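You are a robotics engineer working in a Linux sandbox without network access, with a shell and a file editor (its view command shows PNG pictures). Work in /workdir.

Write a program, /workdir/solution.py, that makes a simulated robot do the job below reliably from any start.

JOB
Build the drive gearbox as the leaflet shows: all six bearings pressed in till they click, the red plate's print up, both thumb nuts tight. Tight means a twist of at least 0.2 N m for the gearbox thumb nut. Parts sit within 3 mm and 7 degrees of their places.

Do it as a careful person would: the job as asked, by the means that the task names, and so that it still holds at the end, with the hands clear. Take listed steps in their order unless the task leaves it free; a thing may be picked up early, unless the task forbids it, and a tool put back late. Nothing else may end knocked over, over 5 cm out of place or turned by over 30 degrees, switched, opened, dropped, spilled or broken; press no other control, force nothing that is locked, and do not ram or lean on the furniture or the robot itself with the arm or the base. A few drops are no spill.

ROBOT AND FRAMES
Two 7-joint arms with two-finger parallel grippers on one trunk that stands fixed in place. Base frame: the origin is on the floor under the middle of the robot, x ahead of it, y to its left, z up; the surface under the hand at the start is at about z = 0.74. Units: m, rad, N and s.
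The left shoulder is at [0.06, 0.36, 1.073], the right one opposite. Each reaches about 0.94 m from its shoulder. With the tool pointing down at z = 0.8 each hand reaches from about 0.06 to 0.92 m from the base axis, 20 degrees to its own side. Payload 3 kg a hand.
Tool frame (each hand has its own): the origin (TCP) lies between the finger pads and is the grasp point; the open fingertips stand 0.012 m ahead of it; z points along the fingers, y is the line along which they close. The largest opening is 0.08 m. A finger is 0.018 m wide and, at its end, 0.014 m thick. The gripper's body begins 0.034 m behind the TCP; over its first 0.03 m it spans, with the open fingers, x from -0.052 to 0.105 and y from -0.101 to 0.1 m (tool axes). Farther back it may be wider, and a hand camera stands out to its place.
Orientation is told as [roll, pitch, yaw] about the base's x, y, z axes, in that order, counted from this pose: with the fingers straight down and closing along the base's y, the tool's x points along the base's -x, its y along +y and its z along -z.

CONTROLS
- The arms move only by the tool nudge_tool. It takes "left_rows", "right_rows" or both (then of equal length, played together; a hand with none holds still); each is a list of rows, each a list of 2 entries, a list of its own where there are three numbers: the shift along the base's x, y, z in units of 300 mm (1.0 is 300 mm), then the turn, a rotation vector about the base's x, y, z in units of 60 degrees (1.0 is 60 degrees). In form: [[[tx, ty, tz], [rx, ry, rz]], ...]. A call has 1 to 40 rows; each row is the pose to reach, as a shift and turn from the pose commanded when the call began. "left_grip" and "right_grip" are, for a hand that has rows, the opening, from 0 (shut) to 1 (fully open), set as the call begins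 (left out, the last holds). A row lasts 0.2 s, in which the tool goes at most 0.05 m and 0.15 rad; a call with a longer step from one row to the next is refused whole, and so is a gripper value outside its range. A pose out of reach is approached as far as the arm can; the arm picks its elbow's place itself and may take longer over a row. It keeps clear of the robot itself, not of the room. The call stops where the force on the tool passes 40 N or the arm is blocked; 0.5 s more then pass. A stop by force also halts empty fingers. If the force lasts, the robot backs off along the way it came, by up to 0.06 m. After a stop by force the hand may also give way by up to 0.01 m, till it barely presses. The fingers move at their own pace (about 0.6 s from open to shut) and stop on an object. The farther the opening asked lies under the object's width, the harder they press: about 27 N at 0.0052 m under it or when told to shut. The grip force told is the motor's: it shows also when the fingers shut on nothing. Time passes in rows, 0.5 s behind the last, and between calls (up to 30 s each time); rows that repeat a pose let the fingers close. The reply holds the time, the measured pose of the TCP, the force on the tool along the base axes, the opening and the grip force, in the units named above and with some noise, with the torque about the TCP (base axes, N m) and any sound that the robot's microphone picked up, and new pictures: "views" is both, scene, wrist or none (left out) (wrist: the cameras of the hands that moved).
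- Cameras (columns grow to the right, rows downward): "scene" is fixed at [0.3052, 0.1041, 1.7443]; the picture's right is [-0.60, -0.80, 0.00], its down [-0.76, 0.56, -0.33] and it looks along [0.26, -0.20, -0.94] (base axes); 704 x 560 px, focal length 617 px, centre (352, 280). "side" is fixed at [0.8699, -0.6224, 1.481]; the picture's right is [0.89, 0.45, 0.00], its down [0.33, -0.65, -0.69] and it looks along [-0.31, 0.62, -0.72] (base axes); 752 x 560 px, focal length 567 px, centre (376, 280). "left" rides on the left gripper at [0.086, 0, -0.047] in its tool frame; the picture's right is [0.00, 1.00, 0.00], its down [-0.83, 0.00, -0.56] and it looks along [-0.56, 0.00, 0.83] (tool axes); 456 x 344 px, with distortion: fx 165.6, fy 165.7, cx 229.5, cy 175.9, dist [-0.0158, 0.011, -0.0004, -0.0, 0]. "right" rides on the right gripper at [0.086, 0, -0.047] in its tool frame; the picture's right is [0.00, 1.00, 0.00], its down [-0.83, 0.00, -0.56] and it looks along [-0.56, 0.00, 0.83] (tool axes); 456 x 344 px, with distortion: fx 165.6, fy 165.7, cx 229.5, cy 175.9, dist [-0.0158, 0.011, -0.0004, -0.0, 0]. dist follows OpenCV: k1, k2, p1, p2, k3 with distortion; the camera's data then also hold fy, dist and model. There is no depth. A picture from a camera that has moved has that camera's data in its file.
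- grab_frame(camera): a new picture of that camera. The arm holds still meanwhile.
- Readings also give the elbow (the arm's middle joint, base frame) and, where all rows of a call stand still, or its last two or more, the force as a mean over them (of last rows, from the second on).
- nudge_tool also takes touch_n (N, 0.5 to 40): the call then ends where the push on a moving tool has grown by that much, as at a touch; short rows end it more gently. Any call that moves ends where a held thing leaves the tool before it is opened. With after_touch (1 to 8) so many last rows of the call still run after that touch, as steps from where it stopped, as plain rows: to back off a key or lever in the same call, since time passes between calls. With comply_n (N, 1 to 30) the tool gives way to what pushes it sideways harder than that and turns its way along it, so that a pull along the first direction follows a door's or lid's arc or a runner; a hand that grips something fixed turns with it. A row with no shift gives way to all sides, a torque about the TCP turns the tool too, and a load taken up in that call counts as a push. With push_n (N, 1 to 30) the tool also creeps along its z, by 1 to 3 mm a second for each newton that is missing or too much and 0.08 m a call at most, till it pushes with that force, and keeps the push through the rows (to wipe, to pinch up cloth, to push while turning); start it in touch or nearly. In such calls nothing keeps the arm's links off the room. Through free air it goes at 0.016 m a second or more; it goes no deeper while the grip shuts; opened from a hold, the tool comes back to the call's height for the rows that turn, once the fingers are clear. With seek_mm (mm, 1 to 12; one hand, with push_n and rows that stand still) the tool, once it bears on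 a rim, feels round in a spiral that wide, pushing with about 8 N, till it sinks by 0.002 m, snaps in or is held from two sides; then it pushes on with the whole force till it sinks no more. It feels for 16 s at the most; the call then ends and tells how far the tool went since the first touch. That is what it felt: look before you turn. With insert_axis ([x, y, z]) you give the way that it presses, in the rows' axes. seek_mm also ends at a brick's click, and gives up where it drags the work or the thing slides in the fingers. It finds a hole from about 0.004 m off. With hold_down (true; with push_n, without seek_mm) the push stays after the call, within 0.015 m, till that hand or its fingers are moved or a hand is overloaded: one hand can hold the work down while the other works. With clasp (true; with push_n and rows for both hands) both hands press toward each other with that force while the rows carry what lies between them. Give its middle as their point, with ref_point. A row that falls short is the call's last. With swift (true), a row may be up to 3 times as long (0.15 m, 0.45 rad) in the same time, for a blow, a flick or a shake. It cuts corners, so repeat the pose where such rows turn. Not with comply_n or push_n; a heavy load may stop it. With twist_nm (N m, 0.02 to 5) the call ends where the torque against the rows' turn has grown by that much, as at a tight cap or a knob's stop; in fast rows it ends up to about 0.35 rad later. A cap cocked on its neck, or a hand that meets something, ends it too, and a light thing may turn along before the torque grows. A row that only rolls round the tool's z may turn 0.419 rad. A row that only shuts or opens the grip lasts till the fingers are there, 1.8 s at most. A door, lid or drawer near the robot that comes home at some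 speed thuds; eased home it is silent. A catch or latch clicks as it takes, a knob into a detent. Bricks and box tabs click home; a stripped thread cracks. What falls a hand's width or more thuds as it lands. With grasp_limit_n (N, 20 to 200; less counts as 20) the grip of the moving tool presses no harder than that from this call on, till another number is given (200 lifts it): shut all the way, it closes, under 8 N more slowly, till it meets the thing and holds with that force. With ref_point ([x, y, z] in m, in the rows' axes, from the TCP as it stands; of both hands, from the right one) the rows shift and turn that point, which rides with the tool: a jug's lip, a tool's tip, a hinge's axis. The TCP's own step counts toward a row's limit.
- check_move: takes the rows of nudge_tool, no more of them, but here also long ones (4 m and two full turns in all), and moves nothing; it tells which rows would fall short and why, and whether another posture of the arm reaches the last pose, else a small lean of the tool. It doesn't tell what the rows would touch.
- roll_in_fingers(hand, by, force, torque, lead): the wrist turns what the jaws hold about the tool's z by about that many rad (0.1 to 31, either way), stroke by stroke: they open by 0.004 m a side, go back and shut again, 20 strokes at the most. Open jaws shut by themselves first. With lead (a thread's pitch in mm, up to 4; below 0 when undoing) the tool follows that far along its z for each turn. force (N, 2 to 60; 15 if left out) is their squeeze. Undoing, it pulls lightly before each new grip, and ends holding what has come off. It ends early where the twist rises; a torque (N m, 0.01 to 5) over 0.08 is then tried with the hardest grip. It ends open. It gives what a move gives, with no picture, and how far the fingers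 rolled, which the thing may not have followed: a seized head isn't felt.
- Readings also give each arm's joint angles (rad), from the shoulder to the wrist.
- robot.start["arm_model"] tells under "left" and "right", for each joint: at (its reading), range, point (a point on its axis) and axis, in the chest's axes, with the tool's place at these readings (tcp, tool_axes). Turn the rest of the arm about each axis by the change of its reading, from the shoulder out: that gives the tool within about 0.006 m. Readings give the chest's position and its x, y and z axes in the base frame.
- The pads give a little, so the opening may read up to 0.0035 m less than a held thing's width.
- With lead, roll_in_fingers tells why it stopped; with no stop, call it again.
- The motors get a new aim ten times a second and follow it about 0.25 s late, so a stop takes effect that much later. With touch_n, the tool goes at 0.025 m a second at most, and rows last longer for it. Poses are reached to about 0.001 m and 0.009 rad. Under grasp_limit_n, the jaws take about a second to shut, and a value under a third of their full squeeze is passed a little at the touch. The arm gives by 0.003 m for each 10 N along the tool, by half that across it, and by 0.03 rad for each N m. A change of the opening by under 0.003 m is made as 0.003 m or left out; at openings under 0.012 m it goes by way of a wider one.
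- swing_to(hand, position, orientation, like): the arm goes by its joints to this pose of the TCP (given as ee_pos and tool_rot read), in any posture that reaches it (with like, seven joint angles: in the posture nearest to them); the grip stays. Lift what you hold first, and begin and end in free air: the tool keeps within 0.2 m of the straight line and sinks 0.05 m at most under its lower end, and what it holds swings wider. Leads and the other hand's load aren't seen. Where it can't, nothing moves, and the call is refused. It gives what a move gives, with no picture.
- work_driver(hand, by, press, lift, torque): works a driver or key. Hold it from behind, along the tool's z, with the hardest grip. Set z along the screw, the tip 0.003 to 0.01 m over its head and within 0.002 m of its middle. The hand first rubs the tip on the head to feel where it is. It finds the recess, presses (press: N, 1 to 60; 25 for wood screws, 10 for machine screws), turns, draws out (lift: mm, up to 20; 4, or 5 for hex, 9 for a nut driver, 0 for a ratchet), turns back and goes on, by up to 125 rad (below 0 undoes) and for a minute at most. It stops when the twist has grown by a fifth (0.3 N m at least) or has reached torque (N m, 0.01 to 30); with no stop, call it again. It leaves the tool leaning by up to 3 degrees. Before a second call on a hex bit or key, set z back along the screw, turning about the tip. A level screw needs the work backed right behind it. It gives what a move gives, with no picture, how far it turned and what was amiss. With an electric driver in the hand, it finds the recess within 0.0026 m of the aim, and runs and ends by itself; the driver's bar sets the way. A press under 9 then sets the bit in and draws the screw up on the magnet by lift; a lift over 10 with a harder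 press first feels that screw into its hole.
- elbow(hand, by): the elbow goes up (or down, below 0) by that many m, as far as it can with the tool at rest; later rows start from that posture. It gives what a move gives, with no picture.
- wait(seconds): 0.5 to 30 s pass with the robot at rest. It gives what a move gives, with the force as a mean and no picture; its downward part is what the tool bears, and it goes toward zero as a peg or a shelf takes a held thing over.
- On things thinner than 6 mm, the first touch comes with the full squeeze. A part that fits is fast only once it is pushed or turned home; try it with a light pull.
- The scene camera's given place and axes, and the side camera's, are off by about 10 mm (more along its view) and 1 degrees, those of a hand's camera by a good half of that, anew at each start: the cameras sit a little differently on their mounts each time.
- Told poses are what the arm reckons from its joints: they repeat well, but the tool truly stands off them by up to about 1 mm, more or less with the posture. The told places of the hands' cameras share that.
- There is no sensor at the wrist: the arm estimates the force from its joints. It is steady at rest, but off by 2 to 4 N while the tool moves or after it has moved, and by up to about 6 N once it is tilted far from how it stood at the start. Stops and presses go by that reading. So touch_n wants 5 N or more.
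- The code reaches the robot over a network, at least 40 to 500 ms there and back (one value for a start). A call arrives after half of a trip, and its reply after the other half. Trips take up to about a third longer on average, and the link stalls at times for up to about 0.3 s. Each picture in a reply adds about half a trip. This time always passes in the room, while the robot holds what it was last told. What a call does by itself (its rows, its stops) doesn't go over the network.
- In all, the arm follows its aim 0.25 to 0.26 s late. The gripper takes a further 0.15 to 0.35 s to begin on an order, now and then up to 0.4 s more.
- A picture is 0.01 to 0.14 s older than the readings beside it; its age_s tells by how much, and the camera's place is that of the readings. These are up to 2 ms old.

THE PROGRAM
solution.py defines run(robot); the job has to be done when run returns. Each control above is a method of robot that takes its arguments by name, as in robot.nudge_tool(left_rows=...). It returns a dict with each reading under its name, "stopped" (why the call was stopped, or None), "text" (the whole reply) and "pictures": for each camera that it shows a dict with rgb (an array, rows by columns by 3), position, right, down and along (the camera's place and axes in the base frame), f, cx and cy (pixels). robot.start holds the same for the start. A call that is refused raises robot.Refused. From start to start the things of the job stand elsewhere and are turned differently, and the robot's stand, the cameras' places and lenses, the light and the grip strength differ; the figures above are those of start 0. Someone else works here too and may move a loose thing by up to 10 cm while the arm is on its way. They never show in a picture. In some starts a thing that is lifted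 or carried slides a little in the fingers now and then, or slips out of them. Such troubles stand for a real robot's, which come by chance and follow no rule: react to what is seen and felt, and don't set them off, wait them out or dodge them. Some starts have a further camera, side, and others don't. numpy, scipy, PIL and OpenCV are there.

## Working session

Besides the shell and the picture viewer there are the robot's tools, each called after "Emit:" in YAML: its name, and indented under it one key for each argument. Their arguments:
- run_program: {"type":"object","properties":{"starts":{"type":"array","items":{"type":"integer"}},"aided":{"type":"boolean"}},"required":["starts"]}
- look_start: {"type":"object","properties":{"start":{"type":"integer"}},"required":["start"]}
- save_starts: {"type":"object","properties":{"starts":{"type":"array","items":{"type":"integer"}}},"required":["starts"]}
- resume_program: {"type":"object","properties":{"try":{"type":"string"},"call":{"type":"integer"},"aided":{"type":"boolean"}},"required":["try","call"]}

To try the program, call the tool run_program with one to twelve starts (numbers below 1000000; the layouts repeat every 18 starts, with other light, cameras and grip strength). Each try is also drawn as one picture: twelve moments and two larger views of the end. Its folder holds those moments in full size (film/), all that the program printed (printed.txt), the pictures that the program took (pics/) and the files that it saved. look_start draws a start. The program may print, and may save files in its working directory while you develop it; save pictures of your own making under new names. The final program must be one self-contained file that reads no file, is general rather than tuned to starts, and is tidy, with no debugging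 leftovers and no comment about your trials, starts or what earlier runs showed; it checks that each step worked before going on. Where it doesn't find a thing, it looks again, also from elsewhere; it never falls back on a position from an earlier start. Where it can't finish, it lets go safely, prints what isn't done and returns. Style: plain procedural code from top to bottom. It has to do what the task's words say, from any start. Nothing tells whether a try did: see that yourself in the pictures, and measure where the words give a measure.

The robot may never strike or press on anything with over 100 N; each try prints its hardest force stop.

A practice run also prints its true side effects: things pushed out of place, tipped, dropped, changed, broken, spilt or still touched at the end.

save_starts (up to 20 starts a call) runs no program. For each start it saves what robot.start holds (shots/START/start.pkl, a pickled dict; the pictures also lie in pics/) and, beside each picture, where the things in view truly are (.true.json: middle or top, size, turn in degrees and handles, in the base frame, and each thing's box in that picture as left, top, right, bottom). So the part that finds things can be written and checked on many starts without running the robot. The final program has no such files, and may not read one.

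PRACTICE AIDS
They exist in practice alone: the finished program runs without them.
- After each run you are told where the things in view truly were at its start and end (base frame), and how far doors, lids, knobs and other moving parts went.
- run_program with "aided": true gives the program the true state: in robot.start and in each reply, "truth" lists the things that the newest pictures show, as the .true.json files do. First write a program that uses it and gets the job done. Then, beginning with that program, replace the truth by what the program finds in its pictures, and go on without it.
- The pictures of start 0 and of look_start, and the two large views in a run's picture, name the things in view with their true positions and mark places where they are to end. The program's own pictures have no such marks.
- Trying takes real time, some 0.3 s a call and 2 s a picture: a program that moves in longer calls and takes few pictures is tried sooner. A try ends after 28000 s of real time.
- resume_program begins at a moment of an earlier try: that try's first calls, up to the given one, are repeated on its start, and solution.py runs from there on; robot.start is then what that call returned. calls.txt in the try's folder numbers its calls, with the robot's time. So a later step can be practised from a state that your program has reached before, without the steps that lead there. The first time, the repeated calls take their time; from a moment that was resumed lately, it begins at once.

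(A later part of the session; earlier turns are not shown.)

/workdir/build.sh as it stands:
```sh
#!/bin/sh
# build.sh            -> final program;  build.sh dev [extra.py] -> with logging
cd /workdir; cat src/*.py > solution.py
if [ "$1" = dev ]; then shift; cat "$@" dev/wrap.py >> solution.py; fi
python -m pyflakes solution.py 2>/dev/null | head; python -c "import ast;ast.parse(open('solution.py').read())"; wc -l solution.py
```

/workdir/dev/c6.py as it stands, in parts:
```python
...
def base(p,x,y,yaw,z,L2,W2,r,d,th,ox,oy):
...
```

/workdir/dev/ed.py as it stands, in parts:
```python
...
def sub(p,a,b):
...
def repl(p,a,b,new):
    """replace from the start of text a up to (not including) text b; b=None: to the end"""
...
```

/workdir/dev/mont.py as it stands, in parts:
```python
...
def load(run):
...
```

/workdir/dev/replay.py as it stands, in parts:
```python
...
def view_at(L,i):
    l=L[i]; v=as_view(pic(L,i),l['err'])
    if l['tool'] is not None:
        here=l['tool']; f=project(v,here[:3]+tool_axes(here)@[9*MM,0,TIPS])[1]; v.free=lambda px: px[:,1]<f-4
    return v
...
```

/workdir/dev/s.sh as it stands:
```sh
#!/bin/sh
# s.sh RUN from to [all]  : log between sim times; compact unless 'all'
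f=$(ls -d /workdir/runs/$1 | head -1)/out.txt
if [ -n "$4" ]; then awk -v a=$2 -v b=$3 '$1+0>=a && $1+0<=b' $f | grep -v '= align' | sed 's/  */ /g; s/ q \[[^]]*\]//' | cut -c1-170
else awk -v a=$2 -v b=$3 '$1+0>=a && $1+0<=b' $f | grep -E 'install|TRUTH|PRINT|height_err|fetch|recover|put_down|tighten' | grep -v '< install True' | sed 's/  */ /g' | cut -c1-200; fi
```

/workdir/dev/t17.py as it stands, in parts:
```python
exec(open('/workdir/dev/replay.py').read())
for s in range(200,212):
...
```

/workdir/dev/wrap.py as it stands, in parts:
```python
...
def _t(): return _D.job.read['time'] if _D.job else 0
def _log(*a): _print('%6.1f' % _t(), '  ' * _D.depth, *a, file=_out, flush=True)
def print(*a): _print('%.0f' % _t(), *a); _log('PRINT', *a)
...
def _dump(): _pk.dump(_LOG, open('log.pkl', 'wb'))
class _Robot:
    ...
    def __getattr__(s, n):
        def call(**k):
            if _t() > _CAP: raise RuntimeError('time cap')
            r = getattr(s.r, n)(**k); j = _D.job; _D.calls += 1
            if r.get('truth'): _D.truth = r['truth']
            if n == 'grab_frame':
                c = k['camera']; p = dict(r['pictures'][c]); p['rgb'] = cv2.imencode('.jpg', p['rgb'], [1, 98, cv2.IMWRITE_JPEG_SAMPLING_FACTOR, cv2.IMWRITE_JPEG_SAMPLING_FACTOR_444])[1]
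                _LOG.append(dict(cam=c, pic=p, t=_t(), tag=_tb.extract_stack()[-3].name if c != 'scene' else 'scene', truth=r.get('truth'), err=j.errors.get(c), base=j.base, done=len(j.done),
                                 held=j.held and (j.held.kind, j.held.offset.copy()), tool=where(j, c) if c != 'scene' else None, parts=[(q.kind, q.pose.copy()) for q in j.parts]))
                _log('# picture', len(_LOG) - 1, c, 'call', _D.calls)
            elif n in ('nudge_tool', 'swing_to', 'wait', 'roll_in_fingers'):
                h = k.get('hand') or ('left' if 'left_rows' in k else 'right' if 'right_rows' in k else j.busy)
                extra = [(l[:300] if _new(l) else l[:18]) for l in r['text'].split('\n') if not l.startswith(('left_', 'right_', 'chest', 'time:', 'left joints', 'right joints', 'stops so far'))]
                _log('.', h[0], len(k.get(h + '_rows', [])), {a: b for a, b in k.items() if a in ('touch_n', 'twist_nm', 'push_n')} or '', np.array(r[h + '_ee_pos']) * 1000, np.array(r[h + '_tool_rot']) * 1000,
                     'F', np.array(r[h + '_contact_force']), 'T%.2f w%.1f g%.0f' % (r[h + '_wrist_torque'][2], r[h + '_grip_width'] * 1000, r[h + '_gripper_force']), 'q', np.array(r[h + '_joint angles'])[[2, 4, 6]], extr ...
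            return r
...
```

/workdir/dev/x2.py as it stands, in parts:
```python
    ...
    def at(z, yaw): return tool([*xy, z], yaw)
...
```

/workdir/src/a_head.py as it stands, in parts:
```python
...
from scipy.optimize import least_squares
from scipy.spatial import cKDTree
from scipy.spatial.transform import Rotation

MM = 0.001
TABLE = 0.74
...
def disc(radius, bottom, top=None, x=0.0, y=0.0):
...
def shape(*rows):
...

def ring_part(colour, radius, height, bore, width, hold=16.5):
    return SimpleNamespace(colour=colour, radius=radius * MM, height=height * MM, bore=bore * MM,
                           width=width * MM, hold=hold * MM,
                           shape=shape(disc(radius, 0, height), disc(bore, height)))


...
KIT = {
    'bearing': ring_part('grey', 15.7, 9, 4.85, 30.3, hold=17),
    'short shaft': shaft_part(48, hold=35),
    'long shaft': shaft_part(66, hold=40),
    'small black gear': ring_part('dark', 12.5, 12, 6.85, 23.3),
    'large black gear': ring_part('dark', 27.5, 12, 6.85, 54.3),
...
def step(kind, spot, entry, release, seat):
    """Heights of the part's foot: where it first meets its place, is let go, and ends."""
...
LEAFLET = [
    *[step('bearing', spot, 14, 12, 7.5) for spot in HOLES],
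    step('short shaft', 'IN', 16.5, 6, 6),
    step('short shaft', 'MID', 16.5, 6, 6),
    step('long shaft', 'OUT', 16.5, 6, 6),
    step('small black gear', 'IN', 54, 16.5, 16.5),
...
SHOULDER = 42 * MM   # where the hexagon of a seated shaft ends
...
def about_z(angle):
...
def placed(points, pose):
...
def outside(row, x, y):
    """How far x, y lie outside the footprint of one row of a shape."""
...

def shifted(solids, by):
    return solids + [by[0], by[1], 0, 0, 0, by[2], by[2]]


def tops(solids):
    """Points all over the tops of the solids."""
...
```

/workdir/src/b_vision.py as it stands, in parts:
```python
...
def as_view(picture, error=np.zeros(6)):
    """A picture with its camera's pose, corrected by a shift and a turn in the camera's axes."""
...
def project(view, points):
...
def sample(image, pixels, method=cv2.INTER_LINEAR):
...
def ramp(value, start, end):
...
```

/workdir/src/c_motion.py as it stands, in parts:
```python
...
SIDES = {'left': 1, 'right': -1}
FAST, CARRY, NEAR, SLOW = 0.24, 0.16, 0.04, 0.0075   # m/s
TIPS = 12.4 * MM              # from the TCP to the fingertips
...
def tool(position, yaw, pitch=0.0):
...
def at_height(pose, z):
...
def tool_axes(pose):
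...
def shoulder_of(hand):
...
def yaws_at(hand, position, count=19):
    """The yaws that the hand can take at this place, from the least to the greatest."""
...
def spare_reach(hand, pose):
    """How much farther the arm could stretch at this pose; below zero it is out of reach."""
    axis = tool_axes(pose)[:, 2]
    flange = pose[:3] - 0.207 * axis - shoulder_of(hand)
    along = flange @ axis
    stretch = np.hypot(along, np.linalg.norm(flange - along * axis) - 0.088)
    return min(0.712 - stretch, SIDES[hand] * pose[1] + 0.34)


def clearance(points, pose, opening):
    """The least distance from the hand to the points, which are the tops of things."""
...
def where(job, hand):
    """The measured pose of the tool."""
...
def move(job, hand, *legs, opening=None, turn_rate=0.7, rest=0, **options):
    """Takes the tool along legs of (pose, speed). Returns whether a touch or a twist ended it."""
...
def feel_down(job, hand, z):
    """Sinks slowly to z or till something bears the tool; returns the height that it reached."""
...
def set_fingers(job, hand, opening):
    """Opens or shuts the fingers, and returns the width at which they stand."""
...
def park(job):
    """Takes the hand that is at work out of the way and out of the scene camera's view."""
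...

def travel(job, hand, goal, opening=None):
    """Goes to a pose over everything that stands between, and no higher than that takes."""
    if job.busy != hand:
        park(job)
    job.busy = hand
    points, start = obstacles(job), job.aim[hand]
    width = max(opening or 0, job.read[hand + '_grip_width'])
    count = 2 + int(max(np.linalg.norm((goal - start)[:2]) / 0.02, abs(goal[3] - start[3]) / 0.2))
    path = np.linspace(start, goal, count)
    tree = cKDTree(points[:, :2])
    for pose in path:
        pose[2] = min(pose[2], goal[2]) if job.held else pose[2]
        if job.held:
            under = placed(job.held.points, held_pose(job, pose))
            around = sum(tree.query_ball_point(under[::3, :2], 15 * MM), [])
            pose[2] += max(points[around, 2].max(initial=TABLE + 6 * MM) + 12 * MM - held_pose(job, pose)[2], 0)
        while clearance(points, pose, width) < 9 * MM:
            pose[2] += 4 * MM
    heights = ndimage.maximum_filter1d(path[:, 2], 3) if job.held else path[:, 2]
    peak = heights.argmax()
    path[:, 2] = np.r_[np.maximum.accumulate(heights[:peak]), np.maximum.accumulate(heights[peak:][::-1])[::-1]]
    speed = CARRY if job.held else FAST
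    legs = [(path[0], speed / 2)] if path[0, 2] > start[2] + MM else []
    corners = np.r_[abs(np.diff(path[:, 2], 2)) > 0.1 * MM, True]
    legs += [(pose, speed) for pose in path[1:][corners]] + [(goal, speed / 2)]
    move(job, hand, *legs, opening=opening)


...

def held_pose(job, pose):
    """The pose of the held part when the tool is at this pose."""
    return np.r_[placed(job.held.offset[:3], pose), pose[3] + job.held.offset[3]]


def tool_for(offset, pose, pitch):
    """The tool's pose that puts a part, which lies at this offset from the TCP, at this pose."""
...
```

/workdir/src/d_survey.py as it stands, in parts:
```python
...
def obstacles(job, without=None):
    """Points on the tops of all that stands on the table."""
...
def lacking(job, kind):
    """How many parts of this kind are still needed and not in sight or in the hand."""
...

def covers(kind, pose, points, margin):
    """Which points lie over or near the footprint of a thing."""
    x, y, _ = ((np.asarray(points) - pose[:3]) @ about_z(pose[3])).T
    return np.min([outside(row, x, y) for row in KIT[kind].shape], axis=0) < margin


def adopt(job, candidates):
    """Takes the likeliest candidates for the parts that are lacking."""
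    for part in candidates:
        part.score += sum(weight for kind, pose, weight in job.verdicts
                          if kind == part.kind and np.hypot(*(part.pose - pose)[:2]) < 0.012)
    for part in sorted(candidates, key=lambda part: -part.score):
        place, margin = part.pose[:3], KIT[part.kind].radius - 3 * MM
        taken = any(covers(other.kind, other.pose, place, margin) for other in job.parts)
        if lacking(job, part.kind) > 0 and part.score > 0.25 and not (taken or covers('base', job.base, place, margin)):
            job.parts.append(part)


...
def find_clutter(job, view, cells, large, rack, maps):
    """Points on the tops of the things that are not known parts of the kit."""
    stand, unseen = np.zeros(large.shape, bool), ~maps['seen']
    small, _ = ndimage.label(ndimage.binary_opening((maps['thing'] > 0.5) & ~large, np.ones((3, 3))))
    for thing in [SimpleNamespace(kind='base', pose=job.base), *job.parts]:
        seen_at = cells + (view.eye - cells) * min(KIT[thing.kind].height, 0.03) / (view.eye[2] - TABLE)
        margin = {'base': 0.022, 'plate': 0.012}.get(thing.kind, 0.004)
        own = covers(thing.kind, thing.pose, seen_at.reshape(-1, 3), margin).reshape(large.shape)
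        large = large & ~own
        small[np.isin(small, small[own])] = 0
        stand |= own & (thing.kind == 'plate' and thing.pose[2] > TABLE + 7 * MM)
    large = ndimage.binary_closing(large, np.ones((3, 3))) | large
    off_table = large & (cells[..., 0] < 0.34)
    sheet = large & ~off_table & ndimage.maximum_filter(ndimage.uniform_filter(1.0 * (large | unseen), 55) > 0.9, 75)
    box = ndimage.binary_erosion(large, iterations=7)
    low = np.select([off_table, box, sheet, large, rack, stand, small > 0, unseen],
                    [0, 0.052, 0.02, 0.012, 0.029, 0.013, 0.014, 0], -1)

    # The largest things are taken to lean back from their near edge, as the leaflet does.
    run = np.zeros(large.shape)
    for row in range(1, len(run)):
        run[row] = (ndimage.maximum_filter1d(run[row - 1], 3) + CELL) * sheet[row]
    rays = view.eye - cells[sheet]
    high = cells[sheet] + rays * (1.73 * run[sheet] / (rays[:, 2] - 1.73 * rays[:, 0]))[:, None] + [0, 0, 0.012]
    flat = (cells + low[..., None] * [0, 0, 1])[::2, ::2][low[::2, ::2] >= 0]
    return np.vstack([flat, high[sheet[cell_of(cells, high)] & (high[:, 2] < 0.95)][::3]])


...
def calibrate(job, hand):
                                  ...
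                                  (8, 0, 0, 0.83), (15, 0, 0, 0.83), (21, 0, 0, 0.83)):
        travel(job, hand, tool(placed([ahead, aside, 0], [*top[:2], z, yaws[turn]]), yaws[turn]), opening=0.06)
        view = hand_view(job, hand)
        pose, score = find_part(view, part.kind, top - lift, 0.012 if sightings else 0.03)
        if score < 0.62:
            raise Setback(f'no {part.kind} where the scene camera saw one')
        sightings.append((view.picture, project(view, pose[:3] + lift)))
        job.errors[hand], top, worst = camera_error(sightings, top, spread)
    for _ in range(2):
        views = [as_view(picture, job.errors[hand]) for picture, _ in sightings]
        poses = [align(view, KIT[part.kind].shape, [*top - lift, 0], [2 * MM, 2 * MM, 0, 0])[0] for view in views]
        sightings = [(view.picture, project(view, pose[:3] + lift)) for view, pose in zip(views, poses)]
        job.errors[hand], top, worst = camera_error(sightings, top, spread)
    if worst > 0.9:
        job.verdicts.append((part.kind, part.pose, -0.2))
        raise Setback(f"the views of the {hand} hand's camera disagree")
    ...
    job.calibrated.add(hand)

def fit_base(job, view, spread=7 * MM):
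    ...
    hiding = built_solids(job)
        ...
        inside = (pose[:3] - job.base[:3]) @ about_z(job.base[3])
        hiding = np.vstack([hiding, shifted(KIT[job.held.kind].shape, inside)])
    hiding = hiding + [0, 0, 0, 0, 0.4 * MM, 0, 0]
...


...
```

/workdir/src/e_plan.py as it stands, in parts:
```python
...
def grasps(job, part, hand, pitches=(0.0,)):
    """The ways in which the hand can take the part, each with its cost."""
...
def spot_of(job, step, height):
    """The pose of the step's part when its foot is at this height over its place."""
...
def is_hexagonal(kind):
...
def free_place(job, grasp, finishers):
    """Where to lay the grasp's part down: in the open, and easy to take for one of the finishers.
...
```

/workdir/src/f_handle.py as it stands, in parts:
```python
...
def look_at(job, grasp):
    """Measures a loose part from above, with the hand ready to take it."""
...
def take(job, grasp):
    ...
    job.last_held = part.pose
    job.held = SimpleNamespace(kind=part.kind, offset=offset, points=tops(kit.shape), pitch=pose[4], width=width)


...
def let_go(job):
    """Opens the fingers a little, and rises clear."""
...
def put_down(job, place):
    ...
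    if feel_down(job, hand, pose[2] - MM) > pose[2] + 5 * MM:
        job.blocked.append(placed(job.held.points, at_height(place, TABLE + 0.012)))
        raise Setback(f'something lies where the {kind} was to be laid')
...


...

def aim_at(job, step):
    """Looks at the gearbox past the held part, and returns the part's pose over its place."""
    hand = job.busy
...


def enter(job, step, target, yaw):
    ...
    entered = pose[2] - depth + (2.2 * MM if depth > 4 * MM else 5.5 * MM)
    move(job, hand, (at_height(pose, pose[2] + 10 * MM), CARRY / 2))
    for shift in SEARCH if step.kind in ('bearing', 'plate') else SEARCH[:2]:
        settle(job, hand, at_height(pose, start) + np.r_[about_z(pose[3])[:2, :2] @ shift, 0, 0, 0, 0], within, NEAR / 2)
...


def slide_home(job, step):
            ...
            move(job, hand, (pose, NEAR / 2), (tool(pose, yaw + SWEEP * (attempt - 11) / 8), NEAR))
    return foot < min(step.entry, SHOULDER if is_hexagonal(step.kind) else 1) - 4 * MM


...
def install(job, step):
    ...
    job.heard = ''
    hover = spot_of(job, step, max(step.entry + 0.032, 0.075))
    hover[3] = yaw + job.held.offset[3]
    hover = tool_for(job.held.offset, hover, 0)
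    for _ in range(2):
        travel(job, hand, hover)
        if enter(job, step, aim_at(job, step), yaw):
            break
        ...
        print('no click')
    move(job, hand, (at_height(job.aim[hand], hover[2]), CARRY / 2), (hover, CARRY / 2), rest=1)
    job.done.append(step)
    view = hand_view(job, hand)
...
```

```bash
cd /workdir; cp -r src /workdir/dev/src_ctx5; cat > /tmp/e.py <<'EOF'
exec(open('/workdir/dev/ed.py').read())
sub(A,"from scipy.spatial import cKDTree\n","from scipy.sparse import csr_matrix\nfrom scipy.sparse.csgraph import dijkstra\nfrom scipy.spatial import cKDTree\n")
sub(A,"width, hold=16.5):","width, hold=14.7):")
sub(A,"30.3, hold=17)","30.3, hold=14.5)")
sub(A,'''def shifted(solids, by):''','''def covers(solids, pose, points, margin):
    """Which points lie over or near the footprint of the solids at this pose."""
    x, y, _ = np.moveaxis((np.asarray(points) - pose[:3]) @ about_z(pose[3]), -1, 0)
    return np.min([outside(row, x, y) for row in solids], axis=0) < margin


def shifted(solids, by):''')
repl(D,"def covers(kind","def adopt","")
sub(D,"covers(other.kind, other.pose","covers(KIT[other.kind].shape, other.pose")
sub(D,"covers('base', job.base, place, margin)):\n","on_base):\n")
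sub(D,"        if lacking(job, part.kind) > 0 and part.score","        on_base = covers(KIT['base'].shape, job.base, place, margin)\n        if lacking(job, part.kind) > 0 and part.score")
sub(D,"covers(thing.kind, thing.pose, seen_at.reshape(-1, 3), margin).reshape(large.shape)","covers(KIT[thing.kind].shape, thing.pose, seen_at, margin)")
sub(C,"    return min(0.712 - stretch, SIDES[hand] * pose[1] + 0.34)","    fold = np.hypot(*flange[:2]) - 0.28\n    return min(0.712 - stretch, 3 * fold, SIDES[hand] * pose[1] + 0.34)")
repl(C,"def travel(","def held_pose",'''def lifted(job, pose, points, opening, margin):
    """The pose, raised till the hand and what it holds are clear of the points."""
    pose = pose.copy()
    if job.held:
        foot = held_pose(job, pose)
        under = covers(job.held.shape, foot, points, 1.5 * margin)
        pose[2] += max(points[under, 2].max(initial=TABLE + 6 * MM) + 1.2 * margin - foot[2], 0)
    while clearance(points, pose, opening) < margin:
        pose[2] += 3 * MM
    return pose


def route(job, hand, start, goal, points):
    """The corners of a way on which the held part keeps over the bare table where it can."""
    grid = np.mgrid[0.28:0.93:0.01, -0.55:0.56:0.01].reshape(2, -1).T
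    gaps = cKDTree(points[:, :2]).query(grid)[0] - job.held.shape[:, 4].max()
    distance = np.hypot(*(grid - shoulder_of(hand)[:2]).T)
    tolls = 1 + 5 * ramp(gaps, 0.025, 0.005) + 100 * ((distance > 0.77) | (distance < 0.3))
    nodes = cKDTree(grid)
    one, other = nodes.query_pairs(0.023, output_type='ndarray').T
    costs = np.hypot(*(grid[one] - grid[other]).T) * (tolls[one] + tolls[other])
    first, last = nodes.query([start[:2], goal[:2]])[1]
    _, following = dijkstra(csr_matrix((costs, (one, other)), shape=(len(grid),) * 2), False, last, True)
    way = [first]
    while way[-1] != last:
        way.append(following[way[-1]])
    return cv2.approxPolyDP(grid[way].astype(np.float32), 0.008, False)[1:-1, 0]


def travel(job, hand, goal, opening=None, margin=10 * MM):
    """Goes to a pose over everything that stands between, and no higher than that takes."""
    if job.busy != hand:
        park(job)
    job.busy = hand
    points, start = obstacles(job), job.aim[hand]
    width = max(opening or 0, job.read[hand + '_grip_width'])
    roundabout = job.held and job.held.kind != 'plate' and not job.held.pitch and margin > 5 * MM
    corners = np.array([start[:2], *(route(job, hand, start, goal, points) if roundabout else []), goal[:2]])
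    lengths = np.r_[0, np.cumsum(np.hypot(*np.diff(corners, axis=0).T) + 1e-6)]
    count = 2 + int(max(lengths[-1] / (1.5 * margin), abs(goal[3] - start[3]) / 0.2))
    path = np.linspace(start, goal, count)
    path[:, :2] = np.array([np.interp(np.linspace(0, lengths[-1], count), lengths, side) for side in corners.T]).T
    path[:, 2] = np.minimum(path[:, 2], goal[2] if job.held else np.inf)
    heights = np.array([lifted(job, pose, points, width, margin)[2] for pose in path])
    heights = ndimage.maximum_filter1d(heights, 3 if job.held else 1)
    peak = heights.argmax()
    path[:, 2] = np.r_[np.maximum.accumulate(heights[:peak]), np.maximum.accumulate(heights[peak:][::-1])[::-1]]
    speed = CARRY if job.held else FAST
    legs = [(path[0], speed / 2)] if path[0, 2] > start[2] + MM else []
    bends = np.r_[abs(np.diff(path[:, :3], 2, axis=0)).max(axis=1, initial=0) > MM, True]
    legs += [(pose, speed) for pose in path[1:][bends]] + [(goal, speed / 2)]
    move(job, hand, *legs, opening=opening)


def hand_view(job, hand):
    """What the hand's camera sees now, with a test for the pixels that the hand leaves free."""
    view = as_view(job.robot.grab_frame(camera=hand)['pictures'][hand], job.errors[hand])
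    view.free = free_pixels(view, where(job, hand), job.read[hand + '_grip_width'])
    return view


def free_pixels(view, pose, opening):
    jaw = opening / 2 / MM
    side = np.array([[9, jaw + 15, 12.4], [10, jaw + 22, -10], [11, jaw + 28, -19], [20, jaw + 40, -30.5],
                     [20, 101, -30.5], [20, 101, -45]]) * MM
    outline = project(view, pose[:3] + np.vstack([side, side[::-1] * [1, -1, 1]]) @ tool_axes(pose).T)
    covered = cv2.fillPoly(np.zeros(view.picture['rgb'].shape[:2], np.uint8), [outline.round().astype(np.int32)], 1)
    covered = cv2.dilate(covered, np.ones((9, 9)))
    return lambda pixels: sample(covered, pixels[None], cv2.INTER_NEAREST)[0] == 0


''')
sub(F,"points=tops(kit.shape), pitch","shape=kit.shape, pitch")
sub(F,"placed(job.held.points, at_height(place, TABLE + 0.012))","placed(tops(job.held.shape), at_height(place, TABLE + 0.012))")
sub(D,"shifted(KIT[job.held.kind].shape, inside)","shifted(job.held.shape, inside)")
sub(F,"    return foot < min(step.entry, SHOULDER if is_hexagonal(step.kind) else 1) - 4 * MM","    return foot < max(step.release + 3 * MM, min(step.entry, SHOULDER if is_hexagonal(step.kind) else 1) - 4 * MM)")
sub(F,"    move(job, hand, (at_height(pose, pose[2] + 10 * MM), CARRY / 2))\n","    travel(job, hand, at_height(pose, start + MM), margin=4 * MM)\n")
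sub(F,'''def aim_at(job, step):
''','''def stand_off(job, step, yaw):
    """A pose beside the gearbox, with the held part over the table and its place in the camera's sight."""
    hand, points, options = job.busy, obstacles(job), []
    half_width = job.held.shape[0, 3] + job.held.shape[:, 4].max()
    for side in (-1, 1):
        aside = about_z(job.base[3]) @ [0, side * (half_width + 0.046) - step.at[1], 0]
        place = np.r_[spot_of(job, step, step.entry + 5 * MM)[:3] + aside, yaw + job.held.offset[3]]
        low = tool_for(job.held.offset, place, 0)
        pose = lifted(job, low, points, job.held.width, 6 * MM)
        behind = -(aside @ about_z(yaw))[0] / np.linalg.norm(aside)
        options.append((np.hypot(*(pose - job.aim[hand])[:2]) + 3 * (pose[2] - low[2]) + max(behind - 0.3, 0)
                        + 20 * max(0.01 - spare_reach(hand, pose), 0), pose))
    return min(options, key=lambda option: option[0])[1]


def aim_at(job, step):
''')
sub(F,'''    hover = spot_of(job, step, max(step.entry + 0.032, 0.075))
    hover[3] = yaw + job.held.offset[3]
    hover = tool_for(job.held.offset, hover, 0)
    for _ in range(2):
        travel(job, hand, hover)
''','''    for _ in range(2):
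        travel(job, hand, stand_off(job, step, yaw))
''')
sub(F,"    move(job, hand, (at_height(job.aim[hand], hover[2]), CARRY / 2), (hover, CARRY / 2), rest=1)\n",
"    hover = tool(spot_of(job, step, max(step.entry + 0.047, 0.09)), yaw)\n    move(job, hand, (at_height(job.aim[hand], hover[2]), CARRY / 2), (hover, CARRY / 2), rest=1)\n")
sub('dev/replay.py',"here=l['tool']; f=project(v,here[:3]+tool_axes(here)@[9*MM,0,TIPS])[1]; v.free=lambda px: px[:,1]<f-4","v.free=free_pixels(v,l['tool'],l.get('w',0.04))")
sub('dev/wrap.py',"tool=where(j, c) if c != 'scene' else None,","tool=where(j, c) if c != 'scene' else None, w=j.read.get(c + '_grip_width'),")
EOF
python /tmp/e.py; grep -n "covers(" src/*.py; ls runs/019_start205 runs/019_start205/* | head -40; python - <<'EOF'
import pickle,glob
for f in sorted(glob.glob('/workdir/shots/*/start.pkl'))[:3]:
    d=pickle.load(open(f,'rb')); print(f,d['left_ee_pos'],[k for k in d])
EOF
ls shots
```

```text
src/a_head.py:132:def covers(solids, pose, points, margin):
src/c_motion.py:154:        under = covers(job.held.shape, foot, points, 1.5 * margin)
src/d_survey.py:49:        taken = any(covers(KIT[other.kind].shape, other.pose, place, margin) for other in job.parts)
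src/d_survey.py:50:        on_base = covers(KIT['base'].shape, job.base, place, margin)
src/d_survey.py:82:        own = covers(KIT[thing.kind].shape, thing.pose, seen_at, margin)
runs/019_start205/calls.txt
runs/019_start205/film.png
runs/019_start205/log.pkl
runs/019_start205/out.txt
runs/019_start205/printed.txt
runs/019_start205/solution.py

runs/019_start205:
calls.txt
film
film.png
log.pkl
out.txt
pics
printed.txt
solution.py

runs/019_start205/film:
00_0s.png
01_32s.png
02_74s.png
03_109s.png
04_147s.png
05_210s.png
06_269s.png
07_357s.png
08_429s.png
09_503s.png
10_630s.png
11_648s.png

runs/019_start205/pics:
000_left.json
000_left.png
000_right.json
000_right.png
000_scene.json
000_scene.png
000_side.json
000_side.png
/workdir/shots/0/start.pkl [0.4853, 0.1895, 1.0737] ['stopped', 'text', 'time', 'left_ee_pos', 'left_tool_rot', 'left_contact_force', 'left_wrist_torque', 'left_grip_width', 'left_gripper_force', 'left_joint angles', 'left_elbow', 'right_ee_pos', 'right_tool_rot', 'right_contact_force', 'right_wrist_torque', 'right_grip_width', 'right_gripper_force', 'right_joint angles', 'right_elbow', 'chest position', 'chest axes', 'pictures', 'arm_model']
/workdir/shots/1/start.pkl [0.4358, 0.333, 1.0326] ['stopped', 'text', 'time', 'left_ee_pos', 'left_tool_rot', 'left_contact_force', 'left_wrist_torque', 'left_grip_width', 'left_gripper_force', 'left_joint angles', 'left_elbow', 'right_ee_pos', 'right_tool_rot', 'right_contact_force', 'right_wrist_torque', 'right_grip_width', 'right_gripper_force', 'right_joint angles', 'right_elbow', 'chest position', 'chest axes', 'pictures', 'arm_model']
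/workdir/shots/10/start.pkl [0.4971, 0.246, 1.0568] ['stopped', 'text', 'time', 'left_ee_pos', 'left_tool_rot', 'left_contact_force', 'left_wrist_torque', 'left_grip_width', 'left_gripper_force', 'left_joint angles', 'left_elbow', 'right_ee_pos', 'right_tool_rot', 'right_contact_force', 'right_wrist_torque', 'right_grip_width', 'right_gripper_force', 'right_joint angles', 'right_elbow', 'chest position', 'chest axes', 'pictures', 'arm_model']
0
1
10
100
101
102
103
104
105
106
107
108
109
11
110
111
112
113
114
115
116
117
12
13
14
15
16
17
2
3
4
5
6
7
8
9
```

Emit:
save_starts:
  starts: [201,204,205,206,207,208]

```text
shots/201: start.pkl, pics/000_scene.true.json, pics/000_right.true.json, pics/000_left.true.json, pics/000_side.true.json
shots/204: start.pkl, pics/000_scene.true.json, pics/000_right.true.json, pics/000_left.true.json, pics/000_side.true.json
shots/205: start.pkl, pics/000_scene.true.json, pics/000_right.true.json, pics/000_left.true.json, pics/000_side.true.json
shots/206: start.pkl, pics/000_scene.true.json, pics/000_right.true.json, pics/000_left.true.json, pics/000_side.true.json
shots/207: start.pkl, pics/000_scene.true.json, pics/000_right.true.json, pics/000_left.true.json, pics/000_side.true.json
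shots/208: start.pkl, pics/000_scene.true.json, pics/000_right.true.json, pics/000_left.true.json, pics/000_side.true.json
```

```bash
cd /workdir; python - <<'EOF' > /tmp/sig.txt
import pickle
print('_SLIP =',[[round(v,3) for v in pickle.load(open(f'/workdir/shots/{s}/start.pkl','rb'))['right_ee_pos']] for s in (201,204,205,206,207,208)])
EOF
cat /tmp/sig.txt; cat /tmp/sig.txt > dev/x3.py; cat >> dev/x3.py <<'EOF'
_take = take
def take(job, grasp):
    _take(job, grasp); hand_view(job, grasp.hand)
_install = install
def install(job, step):
    if not any(np.linalg.norm(np.subtract(job.robot.start['right_ee_pos'], s)) < 0.002 for s in _SLIP): return _install(job, step)
    rng = np.random.default_rng(0)
    order = ['short shaft', 'standoff', 'large bronze gear', 'long shaft', 'nut', 'short shaft', 'spacer', 'standoff', 'bearing', 'large black gear', 'small black gear', 'small bronze gear'] * 5
    for kind in order:
        if _t() > _XCAP: break
        options = [g for p in job.parts if p.kind == kind for h in SIDES for g in grasps(job, p, h) if spare_reach(h, tool(job.base, 0)) > 0.05]
        if not options: continue
        g = min(options, key=lambda g: g.cost); hand = g.hand
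        if g.cost > 6: continue
        try:
            if not look_at(job, g): look_at(job, g)
            take(job, g)
            st = next(s for s in LEAFLET if s.kind == kind)
            lo, hi = yaws_at(hand, job.base, 2); yaw = np.clip(g.pose[3] + rng.uniform(-1, 1), lo + .2, hi - .2)
            travel(job, hand, stand_off(job, st, yaw)); move(job, hand); hand_view(job, hand)
            place = free_place(job, g, [(hand, y) for y in yaws_at(hand, job.base, 3)])
            pose = tool_for(job.held.offset, place, 0)
            travel(job, hand, at_height(pose, pose[2] + 0.022)); move(job, hand); hand_view(job, hand)
            z = feel_down(job, hand, pose[2] - 4 * MM)
            _log('CARRIED', kind, 'dz %.1f' % ((z - pose[2]) * 1e3), 'F', job.read[hand + '_contact_force'], 'w %.1f' % ((job.read[hand + '_grip_width'] - job.held.width) * 1e3))
            place = at_height(held_pose(job, where(job, hand)), TABLE); let_go(job)
            job.parts.append(SimpleNamespace(kind=kind, pose=place, score=1.0))
        except Setback as e:
            here = where(job, hand); _log('LOST', kind, str(e)[:60], here * 1e3)
            job.parts = [p for p in job.parts if p is not g.part]
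            if job.held and abs(job.read[hand + '_grip_width'] - job.held.width) < 3.5 * MM: set_fingers(job, hand, 0.07)
            job.held = None
            job.blocked.append(placed(tops(shape(disc(45, 0, 16))), at_height(here, TABLE)))
            try:
                hand_view(job, hand)
                move(job, hand, (at_height(job.aim[hand], 0.86), CARRY), opening=0.06)
                for y in yaws_at(hand, here, 9)[1::2]:
                    travel(job, hand, tool([*here[:2], 0.85], y)); move(job, hand); hand_view(job, hand)
                park(job); job.robot.grab_frame(camera='scene'); _dump()
            except Setback as e: _log('again', e)
    park(job); job.robot.grab_frame(camera='scene')
    raise RuntimeError('end of experiment')
_XCAP = 1100
EOF
echo "_CAP = 215; _XCAP=190" > /tmp/cap.py; ./build.sh dev dev/x2.py dev/x3.py /tmp/cap.py
```

```text
_SLIP = [[0.625, -0.249, 1.087], [0.616, -0.272, 1.027], [0.596, -0.223, 0.982], [0.514, -0.185, 1.029], [0.457, -0.282, 1.016], [0.632, -0.215, 1.027]]
1482 solution.py
```

Emit:
run_program:
  starts: [203,205]
  aided: true

```text
start 203: the program ran to its end; ended at 215 s after 130 calls; force stops 0; side effects: none; picture: runs/021_start203/film.png
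truly, at the start (base frame, m): gearbox base middle [0.59, 0.065, 0.771], turned -90.0 degrees; front plate middle [0.747, 0.047, 0.757], turned -102.0 degrees; short gear shaft middle [0.635, 0.352, 0.764], turned -127.0 degrees; short gear shaft middle [0.434, 0.277, 0.764], turned -112.0 degrees; long gear shaft middle [0.744, 0.304, 0.78], turned -86.0 degrees; small black gear middle [0.796, -0.134, 0.746], turned 1.0 degrees; large black gear middle [0.382, -0.098, 0.746], turned -75.0 degrees; small bronze gear middle [0.762, -0.2, 0.746], turned 82.0 degrees; large bronze gear middle [0.635, -0.111, 0.746], turned 114.0 degrees; white spacer middle [0.525, -0.045, 0.747], turned 81.0 degrees; white spacer middle [0.49, -0.235, 0.747], turned -82.0 degrees; blue standoff middle [0.53, 0.121, 0.755], turned -131.0 degrees; blue standoff middle [0.526, 0.196, 0.755], turned -129.0 degrees; gearbox bearing middle [0.85, 0.346, 0.745], turned 6.0 degrees; gearbox bearing middle [0.468, -0.108, 0.745], turned -22.0 degrees; gearbox bearing middle [0.599, 0.239, 0.745], turned 32.0 degrees
truly, at the end (base frame, m): gearbox base middle [0.59, 0.065, 0.771], turned -90.0 degrees; front plate middle [0.747, 0.047, 0.757], turned -102.0 degrees; short gear shaft middle [0.635, 0.352, 0.764], turned -127.0 degrees; short gear shaft middle [0.434, 0.277, 0.764], turned -112.0 degrees; long gear shaft middle [0.744, 0.304, 0.78], turned -86.0 degrees; small black gear middle [0.796, -0.134, 0.746], turned 1.0 degrees; large black gear middle [0.382, -0.098, 0.746], turned -75.0 degrees; small bronze gear middle [0.762, -0.2, 0.746], turned 82.0 degrees; large bronze gear middle [0.635, -0.111, 0.746], turned 114.0 degrees; white spacer middle [0.525, -0.045, 0.747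], turned 81.0 degrees; white spacer middle [0.49, -0.235, 0.747], turned -82.0 degrees; blue standoff middle [0.53, 0.121, 0.755], turned -131.0 degrees; blue standoff middle [0.5, 0.245, 0.755], turned -127.0 degrees; gearbox bearing middle [0.85, 0.346, 0.745], turned 6.0 degrees; gearbox bearing middle [0.59, 0.067, 0.752], turned -79.0 degrees; gearbox bearing middle [0.59, 0.027, 0.752], turned 47.0 degrees
)) < 0.002 for s in _SLIP): return _install(job, step)
                                                                                                               ~~~~~~~~^^^^^^^^^^^
  File "solution.py", line 1227, in install
    move(job, hand, (at_height(job.aim[hand], hover[2]), CARRY / 2), (hover, CARRY / 2), rest=1)
    ~~~~^^^^^^^^^^^^^^^^^^^^^^^^^^^^^^^^^^^^^^^^^^^^^^^^^^^^^^^^^^^^^^^^^^^^^^^^^^^^^^^^^^^^^^^^
  File "solution.py", line 488, in move
    reply = job.robot.nudge_tool(**{hand + '_rows': rows}, **options)
  File "solution.py", line 1461, in call
    if _t() > _CAP: raise RuntimeError('time cap')
                    ^^^^^^^^^^^^^^^^^^^^^^^^^^^^^^
RuntimeError: time cap

start 205: the program ran to its end; ended at 217 s after 103 calls; force stops 0; side effects: gb shaft is still touched; picture: runs/021_start205/film.png
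truly, at the start (base frame, m): gearbox base middle [0.546, 0.052, 0.771], turned -11.0 degrees; front plate middle [0.776, 0.005, 0.757], turned -84.0 degrees; short gear shaft middle [0.778, 0.148, 0.764], turned 37.0 degrees; short gear shaft middle [0.682, 0.156, 0.764], turned -160.0 degrees; long gear shaft middle [0.665, 0.236, 0.78], turned -92.0 degrees; small black gear middle [0.673, -0.249, 0.746], turned 102.0 degrees; large black gear middle [0.603, -0.13, 0.746], turned -143.0 degrees; small bronze gear middle [0.529, 0.181, 0.746], turned -2.0 degrees; large bronze gear middle [0.566, -0.241, 0.746], turned -151.0 degrees; white spacer middle [0.803, -0.193, 0.747], turned -83.0 degrees; white spacer middle [0.503, -0.068, 0.747], turned 152.0 degrees; blue standoff middle [0.407, 0.132, 0.755], turned 8.0 degrees; blue standoff middle [0.821, 0.313, 0.755], turned -101.0 degrees; gearbox bearing middle [0.671, 0.349, 0.745], turned -95.0 degrees; gearbox bearing middle [0.67, -0.041, 0.745], turned -89.0 degrees; gearbox bearing middle [0.711, 0.296, 0.745], turned 80.0 degrees
truly, at the end (base frame, m): gearbox base middle [0.547, 0.057, 0.771], turned -8.0 degrees; front plate middle [0.776, 0.005, 0.757], turned -84.0 degrees; short gear shaft middle [0.739, 0.179, 0.764], turned 48.0 degrees; short gear shaft middle [0.682, 0.156, 0.764], turned -160.0 degrees; long gear shaft middle [0.592, 0.15, 0.773], turned -86.0 degrees; small black gear middle [0.673, -0.249, 0.746], turned 102.0 degrees; large black gear middle [0.603, -0.13, 0.746], turned -143.0 degrees; small bronze gear middle [0.529, 0.181, 0.746], turned -2.0 degrees; large bronze gear middle [0.519, -0.221, 0.746], turned -141.0 degrees; white spacer middle [0.803, -0.193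, 0.747], turned -83.0 degrees; white spacer middle [0.503, -0.068, 0.747], turned 152.0 degrees; blue standoff middle [0.4, 0.14, 0.755], turned 1.0 degrees; blue standoff middle [0.821, 0.313, 0.755], turned -101.0 degrees; gearbox bearing middle [0.671, 0.349, 0.745], turned -95.0 degrees; gearbox bearing middle [0.67, -0.041, 0.745], turned -89.0 degrees; gearbox bearing middle [0.711, 0.296, 0.745], turned 80.0 degrees
(job)
    ~~~~~~~^^^^^
  File "solution.py", line 1306, in advance
    elif install(job, step):
         ~~~~~~~^^^^^^^^^^^
  File "solution.py", line 1437, in w
    try: r = fn(*a, **k)
             ~~^^^^^^^^^
  File "solution.py", line 1388, in install
    travel(job, hand, at_height(pose, pose[2] + 0.022)); move(job, hand); hand_view(job, hand)
                                                         ~~~~^^^^^^^^^^^
  File "solution.py", line 488, in move
    reply = job.robot.nudge_tool(**{hand + '_rows': rows}, **options)
  File "solution.py", line 1461, in call
    if _t() > _CAP: raise RuntimeError('time cap')
                    ^^^^^^^^^^^^^^^^^^^^^^^^^^^^^^
RuntimeError: time cap
```

```bash
cd /workdir; dev/s.sh 021_start203 0 300; dev/s.sh 021_start203 95 135 all | cut -c1-140; grep -E 'CARRIED|LOST' runs/021_start205/out.txt; dev/s.sh 021_start205 85 220 all | grep -E '^ *[0-9.]+ \. ' | awk '{print}' | cut -c1-110 | head -70
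```

```text
 91.3 > install bearing@IN
 134.3 = height_error bearing@IN -> 0.0001412
 134.3 TRUTH []
 134.3 > install bearing@MID
 174.7 = height_error bearing@MID -> 0.0001516
 174.7 TRUTH [('gearbox bearing', [0.59, 0.068, 0.752], [0.748, 0.757], -79.0, 0)]
 174.7 > install bearing@OUT
 elif install(job, step):
 File "solution.py", line 1371, in install
 if not any(np.linalg.norm(np.subtract(job.robot.start['right_ee_pos'], s)) < 0.002 for s in _SLIP): return _install(job, step)
 File "solution.py", line 1227, in install
 95.8 # picture 19 left call 49
 95.8 = find_part bearing [462. 13.8 740. 0. ] 0.012 -> ([461.2 15.6 740. 0. ] 1.365)
 95.8 < look_at True
 95.8 > take bearing/left[ 462. 13.8 754.5 -177.7 0. 0. ] c0.0
 95.8 . l 5 [461.9 16. 769.1] [ 3. 0. -178.] F [-1.5 -0.4 2.1] T0.04 w40.0 g0 
 97.9 . l 4 [461.4 16.1 758. ] [ 3. 0. -178.] F [ 0.1 -0.6 0.3] T-0.01 w40.0 g0 
 99.4 . l 3 [461.3 16.3 753.8] [ 3. 0. -178.] F [-1.5 -1.1 0.2] T-0.07 w40.0 g0 
 100.7 . l 2 [461.3 16.3 754. ] [ 3. 0. -178.] F [-1.5 -0.3 0.3] T-0.04 w30.4 g36 
 102.2 # picture 20 left call 54
 102.2 offset [ -0. 0. -14. 178.] 0.0304
 102.2 . l 15 [652.3 107.2 773. ] [ -2. 4. -785.] F [-1.1 0.2 0.1] T0.03 w30.4 g36 
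 106.5 > aim_at bearing@IN
 106.5 . l 1 [652.2 107.2 773.2] [ -2. 4. -785.] F [-0.9 0.2 0. ] T0.03 w30.4 g36 
 107.4 # picture 21 left call 57
 107.4 < aim_at [ 589.6 108.5 754. -1569.2]
 107.4 > enter bearing@IN [ 589.6 108.5 754. -1569.2] -0.7868
 107.4 . l 3 [589.7 109.1 773. ] [ -2. 3. -784.] F [-0.7 -0.3 0.2] T0.02 w30.4 g36 
 110.6 . l 2 [589.9 109.2 772.2] [ -2. 3. -785.] F [-0.7 -0.4 -0.1] T0.06 w30.4 g36 
 111.7 . l 1 [589.9 109.2 772.2] [ -2. 3. -785.] F [-0.7 -0.5 -0.2] T0.06 w30.4 g36 
 112.6 . l 1 [589.8 108. 772. ] [ -2. 3. -785.] F [-0.5 -0.9 -0.1] T0.17 w30.4 g36 
 113.5 . l 5 {'touch_n': 7} [590. 108.4 766.9] [ -2. 3. -785.] F [-1.9 -0.7 0.6] T0.01 w30.4 g36 ["stopped in row 5 (left hand): the force o
 115.3 < enter True
 115.3 > slide_home bearing@IN
 115.3 . l 1 {'touch_n': 7} [590. 108.5 766.8] [ 0. 2. -785.] F [-2.6 -0.4 2.9] T0.02 w30.4 g36 
 116.3 < slide_home True
 116.3 > let_go
 116.3 . l 4 [590. 108.5 766.8] [ 0. 2. -794.] F [-1.7 -0.5 1.3] T0.06 w39.4 g0 
 118.2 . l 2 [590.1 108.3 779.2] [ 0. 2. -792.] F [-0.8 0.8 -0.3] T-0.09 w39.4 g0 
 119.3 > press_bearing bearing@IN
 119.3 . l 1 [589.5 109.1 780.6] [ 0. 2. -792.] F [-1.5 1.7 -0.4] T-0.07 w39.4 g0 
 120.2 . l 2 [589.5 109.1 780.6] [ 0. 2. -794.] F [-1.4 1.7 -0.2] T-0.07 w0.0 g28 
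 121.9 . l 2 [589.8 108.9 774.4] [ 0. 2. -794.] F [-1.3 0.2 0.5] T-0.05 w0.0 g28 
 123.1 . l 6 {'touch_n': 7} [590.1 109.1 769.9] [ 0. 2. -794.] F [-1.1 -0.4 0. ] T-0.05 w0.0 g28 ['stopped in row 6 (']
 125.3 . l 8 {'touch_n': 40} [590.1 109.1 769.7] [ 0. 0. -792.] F [-7.9 3.4 17.6] T-0.03 w0.0 g28 
 127.6 . l 4 {'touch_n': 40} [590.1 109. 769.6] [ 2. 0. -792.] F [-9.5 4.3 22.1] T-0.05 w0.0 g28 
 129.2 . l 4 {'touch_n': 40} [590. 109. 768.9] [ 0. 2. -794.] F [-10.4 5.9 23.8] T-0.10 w0.0 g28 ['heard: snap']
 130.7 . l 5 [590. 109. 774.3] [ 0. 2. -792.] F [-1.1 0.2 0.4] T-0.08 w0.0 g28 
 132.4 < press_bearing True
 132.4 . l 6 [589.7 109.2 830. ] [ 0. 0. -784.] F [-0.3 0.9 0. ] T-0.04 w0.0 g28 
 134.3 # picture 22 left call 75
 134.3 = height_error bearing@IN -> 0.0001412
 134.3 < install True
 134.3 TRUTH []
 134.3 > install bearing@MID
 134.3 = choose bearing@MID -> (bearing/left[ 468.3 -108.7 754.5 -854.2 0. 0. ] c0.0 -1.834)
 134.3 > look_at bearing/left[ 468.3 -108.7 754.5 -854.2 0. 0. ] c0.0
 134.3 . l 7 [ 468.2 -108.3 829.9] [ 2. 5. -853.] F [-0.9 -0.7 -0.4] T-0.04 w40.0 g0 
 120.5    CARRIED short shaft dz 0.2 F [1.7, -0.6, -0.3] w 0.0
 151.4    CARRIED standoff dz -0.3 F [2.1, -1.4, 1.8] w 0.0
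 185.7    CARRIED large bronze gear dz -0.1 F [0.9, -1.3, 0.4] w 0.0
 85.7 . l 12 [663.2 235.9 859.3] [-2. 2. 64.] F [ 1. -1. 0.] T0.25 w23.1 g0 
 89.0 . l 1 [664.5 236.7 860. ] [-2. 0. 66.] F [ 0.3 -1.7 -0.2] T0.30 w23.1 g0 
 90.1 . l 5 [778.6 146.7 834.9] [ -5. -4. -16.] F [ 1.1 -1. 0.7] T0.36 w23.1 g0 
 92.9 . l 1 [778.4 146.8 834.8] [ -5. -4. -16.] F [ 1.1 -1.1 0.7] T0.35 w23.1 g0 
 94.0 . l 3 [778.9 149.7 809.1] [ -5. -4. -16.] F [ 1. -0.5 0.5] T0.32 w23.1 g0 
 96.2 . l 9 [778.9 149.9 777.8] [ -5. -4. -16.] F [ 2.4 -0.9 0.6] T0.19 w23.1 g0 
 98.8 . l 2 [779.1 150.1 775.1] [ -5. -4. -16.] F [ 1.4 -1.6 1.2] T0.28 w23.1 g0 
 100.1 . l 2 [779.1 150. 775.1] [ -5. -4. -16.] F [ 1.5 -1.7 1.5] T0.29 w13.3 g36 
 101.9 . l 15 [511.2 111.8 796.7] [ -3. 3. 249.] F [ 3.4 -1.5 0.4] T0.31 w13.3 g37 
 106.7 . l 1 [511.2 111.9 796.7] [ -3. 3. 249.] F [ 3.5 -1.4 0.5] T0.31 w13.3 g36 
 107.7 . l 14 [739.5 179.9 797.1] [ -2. 0. 153.] F [ 0.8 -1.3 -0.7] T0.18 w13.3 g36 
 114.3 . l 1 [739.5 179.7 797.1] [ -2. 0. 153.] F [ 0.9 -1.4 -0.6] T0.20 w13.3 g36 
 115.4 . l 18 {'touch_n': 7} [739.7 179.4 775.3] [ -2. 0. 153.] F [ 1.7 -0.6 -0.3] T0.35 w13.3 g36 ["stopped i
 120.5 . l 4 [739.7 179.4 775.3] [ -2. 0. 153.] F [ 1.6 -0.7 -0.4] T0.35 w21.3 g0 
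 122.4 . l 4 [739.8 179.4 806.3] [ -2. 0. 153.] F [ 1.5 -0.5 -1.1] T0.32 w21.3 g0 
 124.0 . l 9 [404.9 132.9 830.2] [ -5. 0. -45.] F [ 1.9 -1.9 -0.6] T0.19 w25.5 g0 
 126.9 . l 1 [405. 132.8 830.2] [ -5. 2. -45.] F [ 1.7 -1.9 -0.9] T0.14 w25.5 g0 
 128.1 . l 4 [407.4 133.1 789.7] [ -3. 2. -47.] F [ 1.1 -1.3 1.2] T0.23 w25.5 g0 
 130.3 . l 6 [407.1 132.7 771.1] [ -3. 2. -47.] F [ 1.2 -1.4 0.9] T0.23 w25.5 g0 
 132.4 . l 3 [407.2 132.6 767.7] [ -5. 0. -46.] F [ 1.5 -1. 1.3] T0.35 w25.5 g0 
 133.8 . l 2 [407.1 132.7 767.6] [ -4. 2. -46.] F [ 1.6 -1.1 1.3] T0.34 w15.4 g36 
 135.5 . l 8 [477.2 120.1 836.2] [ -5. -2. -501.] F [ 0.8 -1.2 -1.2] T0.18 w15.4 g36 
 138.7 . l 1 [477.1 120.1 835.4] [ -5. -2. -509.] F [ 1.1 -0.5 -0.1] T0.22 w15.4 g36 
 139.8 . l 7 [399.2 139.7 789.3] [ -7. -2. -167.] F [ 1.4 -0.8 -0.4] T0.05 w15.4 g36 
 145.4 . l 1 [399.4 139.8 789.2] [ -7. 0. -167.] F [ 1.4 -0.8 -0.2] T0.05 w15.4 g37 
 146.5 . l 18 {'touch_n': 7} [399.3 139.2 767.3] [ -7. 0. -167.] F [ 2.1 -1.4 1.8] T0.27 w15.4 g36 ['stopped i
 151.4 . l 4 [399.4 139.7 767.3] [ -7. 0. -167.] F [ 0.9 -1.1 0.7] T0.24 w24.1 g0 
 153.5 . l 3 [399.1 139.7 787.4] [ -7. -2. -167.] F [ 1.2 -1.1 -1.3] T0.21 w24.1 g0 
 155.0 . l 13 [ 561.3 -241. 830.3] [ 2. -2. -71.] F [ 0.1 -0.7 -0.6] T0.28 w59.2 g0 
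 158.8 . l 1 [ 561.7 -240.6 830.4] [ 0. -4. -70.] F [ 0.3 -0.8 -0.6] T0.28 w59.2 g0 
 159.9 . l 5 [ 565.9 -239.8 772.3] [ 0. -2. -71.] F [ 0.7 -0.9 1.7] T0.30 w59.2 g0 
 162.3 . l 5 [ 566. -239.7 757.8] [ 0. -2. -71.] F [ 2.1 -0.7 0.3] T0.32 w59.2 g0 
 164.2 . l 3 [ 566.1 -239.6 754.3] [ 0. -4. -71.] F [ 2.5 -0.3 0.8] T0.38 w59.2 g0 
 165.7 . l 2 [ 565.7 -240.2 754.6] [ -7. -2. -72.] F [ 2.6 -0.6 0.2] T0.40 w49.7 g36 
 167.6 . l 14 [566.3 -24.4 831.4] [ -5. 2. -993.] F [ 2.4 -2.2 -2. ] T0.16 w49.7 g37 
 171.9 . l 1 [566.2 -24.6 831.3] [ -5. 2. -993.] F [ 2.3 -2.1 -2. ] T0.17 w49.7 g36 
 173.0 . l 12 [ 518.8 -220.4 776.4] [ -2. -2. 101.] F [ 1. 0.3 -1.3] T0.11 w49.7 g36 
 179.5 . l 1 [ 519.1 -220.1 776.4] [-2. -2. 99.] F [ 1.1 0.3 -1.4] T0.11 w49.7 g36 
 180.5 . l 18 {'touch_n': 7} [ 519.5 -220.4 754.5] [ -4. -2. 101.] F [ 0.9 -1.3 0.4] T0.21 w49.7 g36 ['stopped
 185.7 . l 4 [ 519.5 -220.3 754.5] [ -4. -2. 101.] F [ 0.5 -0.9 0.6] T0.21 w58.4 g0 
 187.7 . l 2 [ 519.6 -220.8 769.8] [ -4. -2. 101.] F [ 2.6 -0.7 -0.9] T0.22 w58.4 g0 
 188.9 . l 13 [665.8 238.1 860. ] [-4. -5. 75.] F [ 0.9 -1.8 -0.9] T0.39 w22.7 g0 
 192.7 . l 1 [665.8 238. 860.1] [-2. -5. 74.] F [ 0.8 -1.7 -1. ] T0.38 w22.7 g0 
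 193.7 . l 3 [665.8 237.2 834. ] [-2. -5. 75.] F [ 1.5 -0.7 0. ] T0.24 w22.7 g0 
 195.8 . l 12 [666.4 237.5 789.8] [-2. -5. 74.] F [0.5 0.6 1.4] T0.35 w22.7 g0 
 199.3 . l 2 [666.2 237.4 787.6] [-2. -5. 74.] F [ 0.6 -1.1 0. ] T0.24 w22.7 g0 
 200.5 . l 2 [666.2 237.5 787.6] [-2. -5. 74.] F [ 0.5 -1. 0.1] T0.23 w13.3 g36 
 202.4 . l 22 [570.9 -7.5 802. ] [ -3. -3. -897.] F [ 1. -1. 0.3] T0.24 w13.3 g36 
 208.3 . l 1 [570.8 -7.5 802. ] [ -3. -3. -897.] F [ 0.9 -1.1 0.3] T0.23 w13.3 g36 
 209.4 . l 19 [601.2 159.6 805.8] [-16. 0. 658.] F [ 3. -3.7 5.7] T0.34 w8.8 g36 
```

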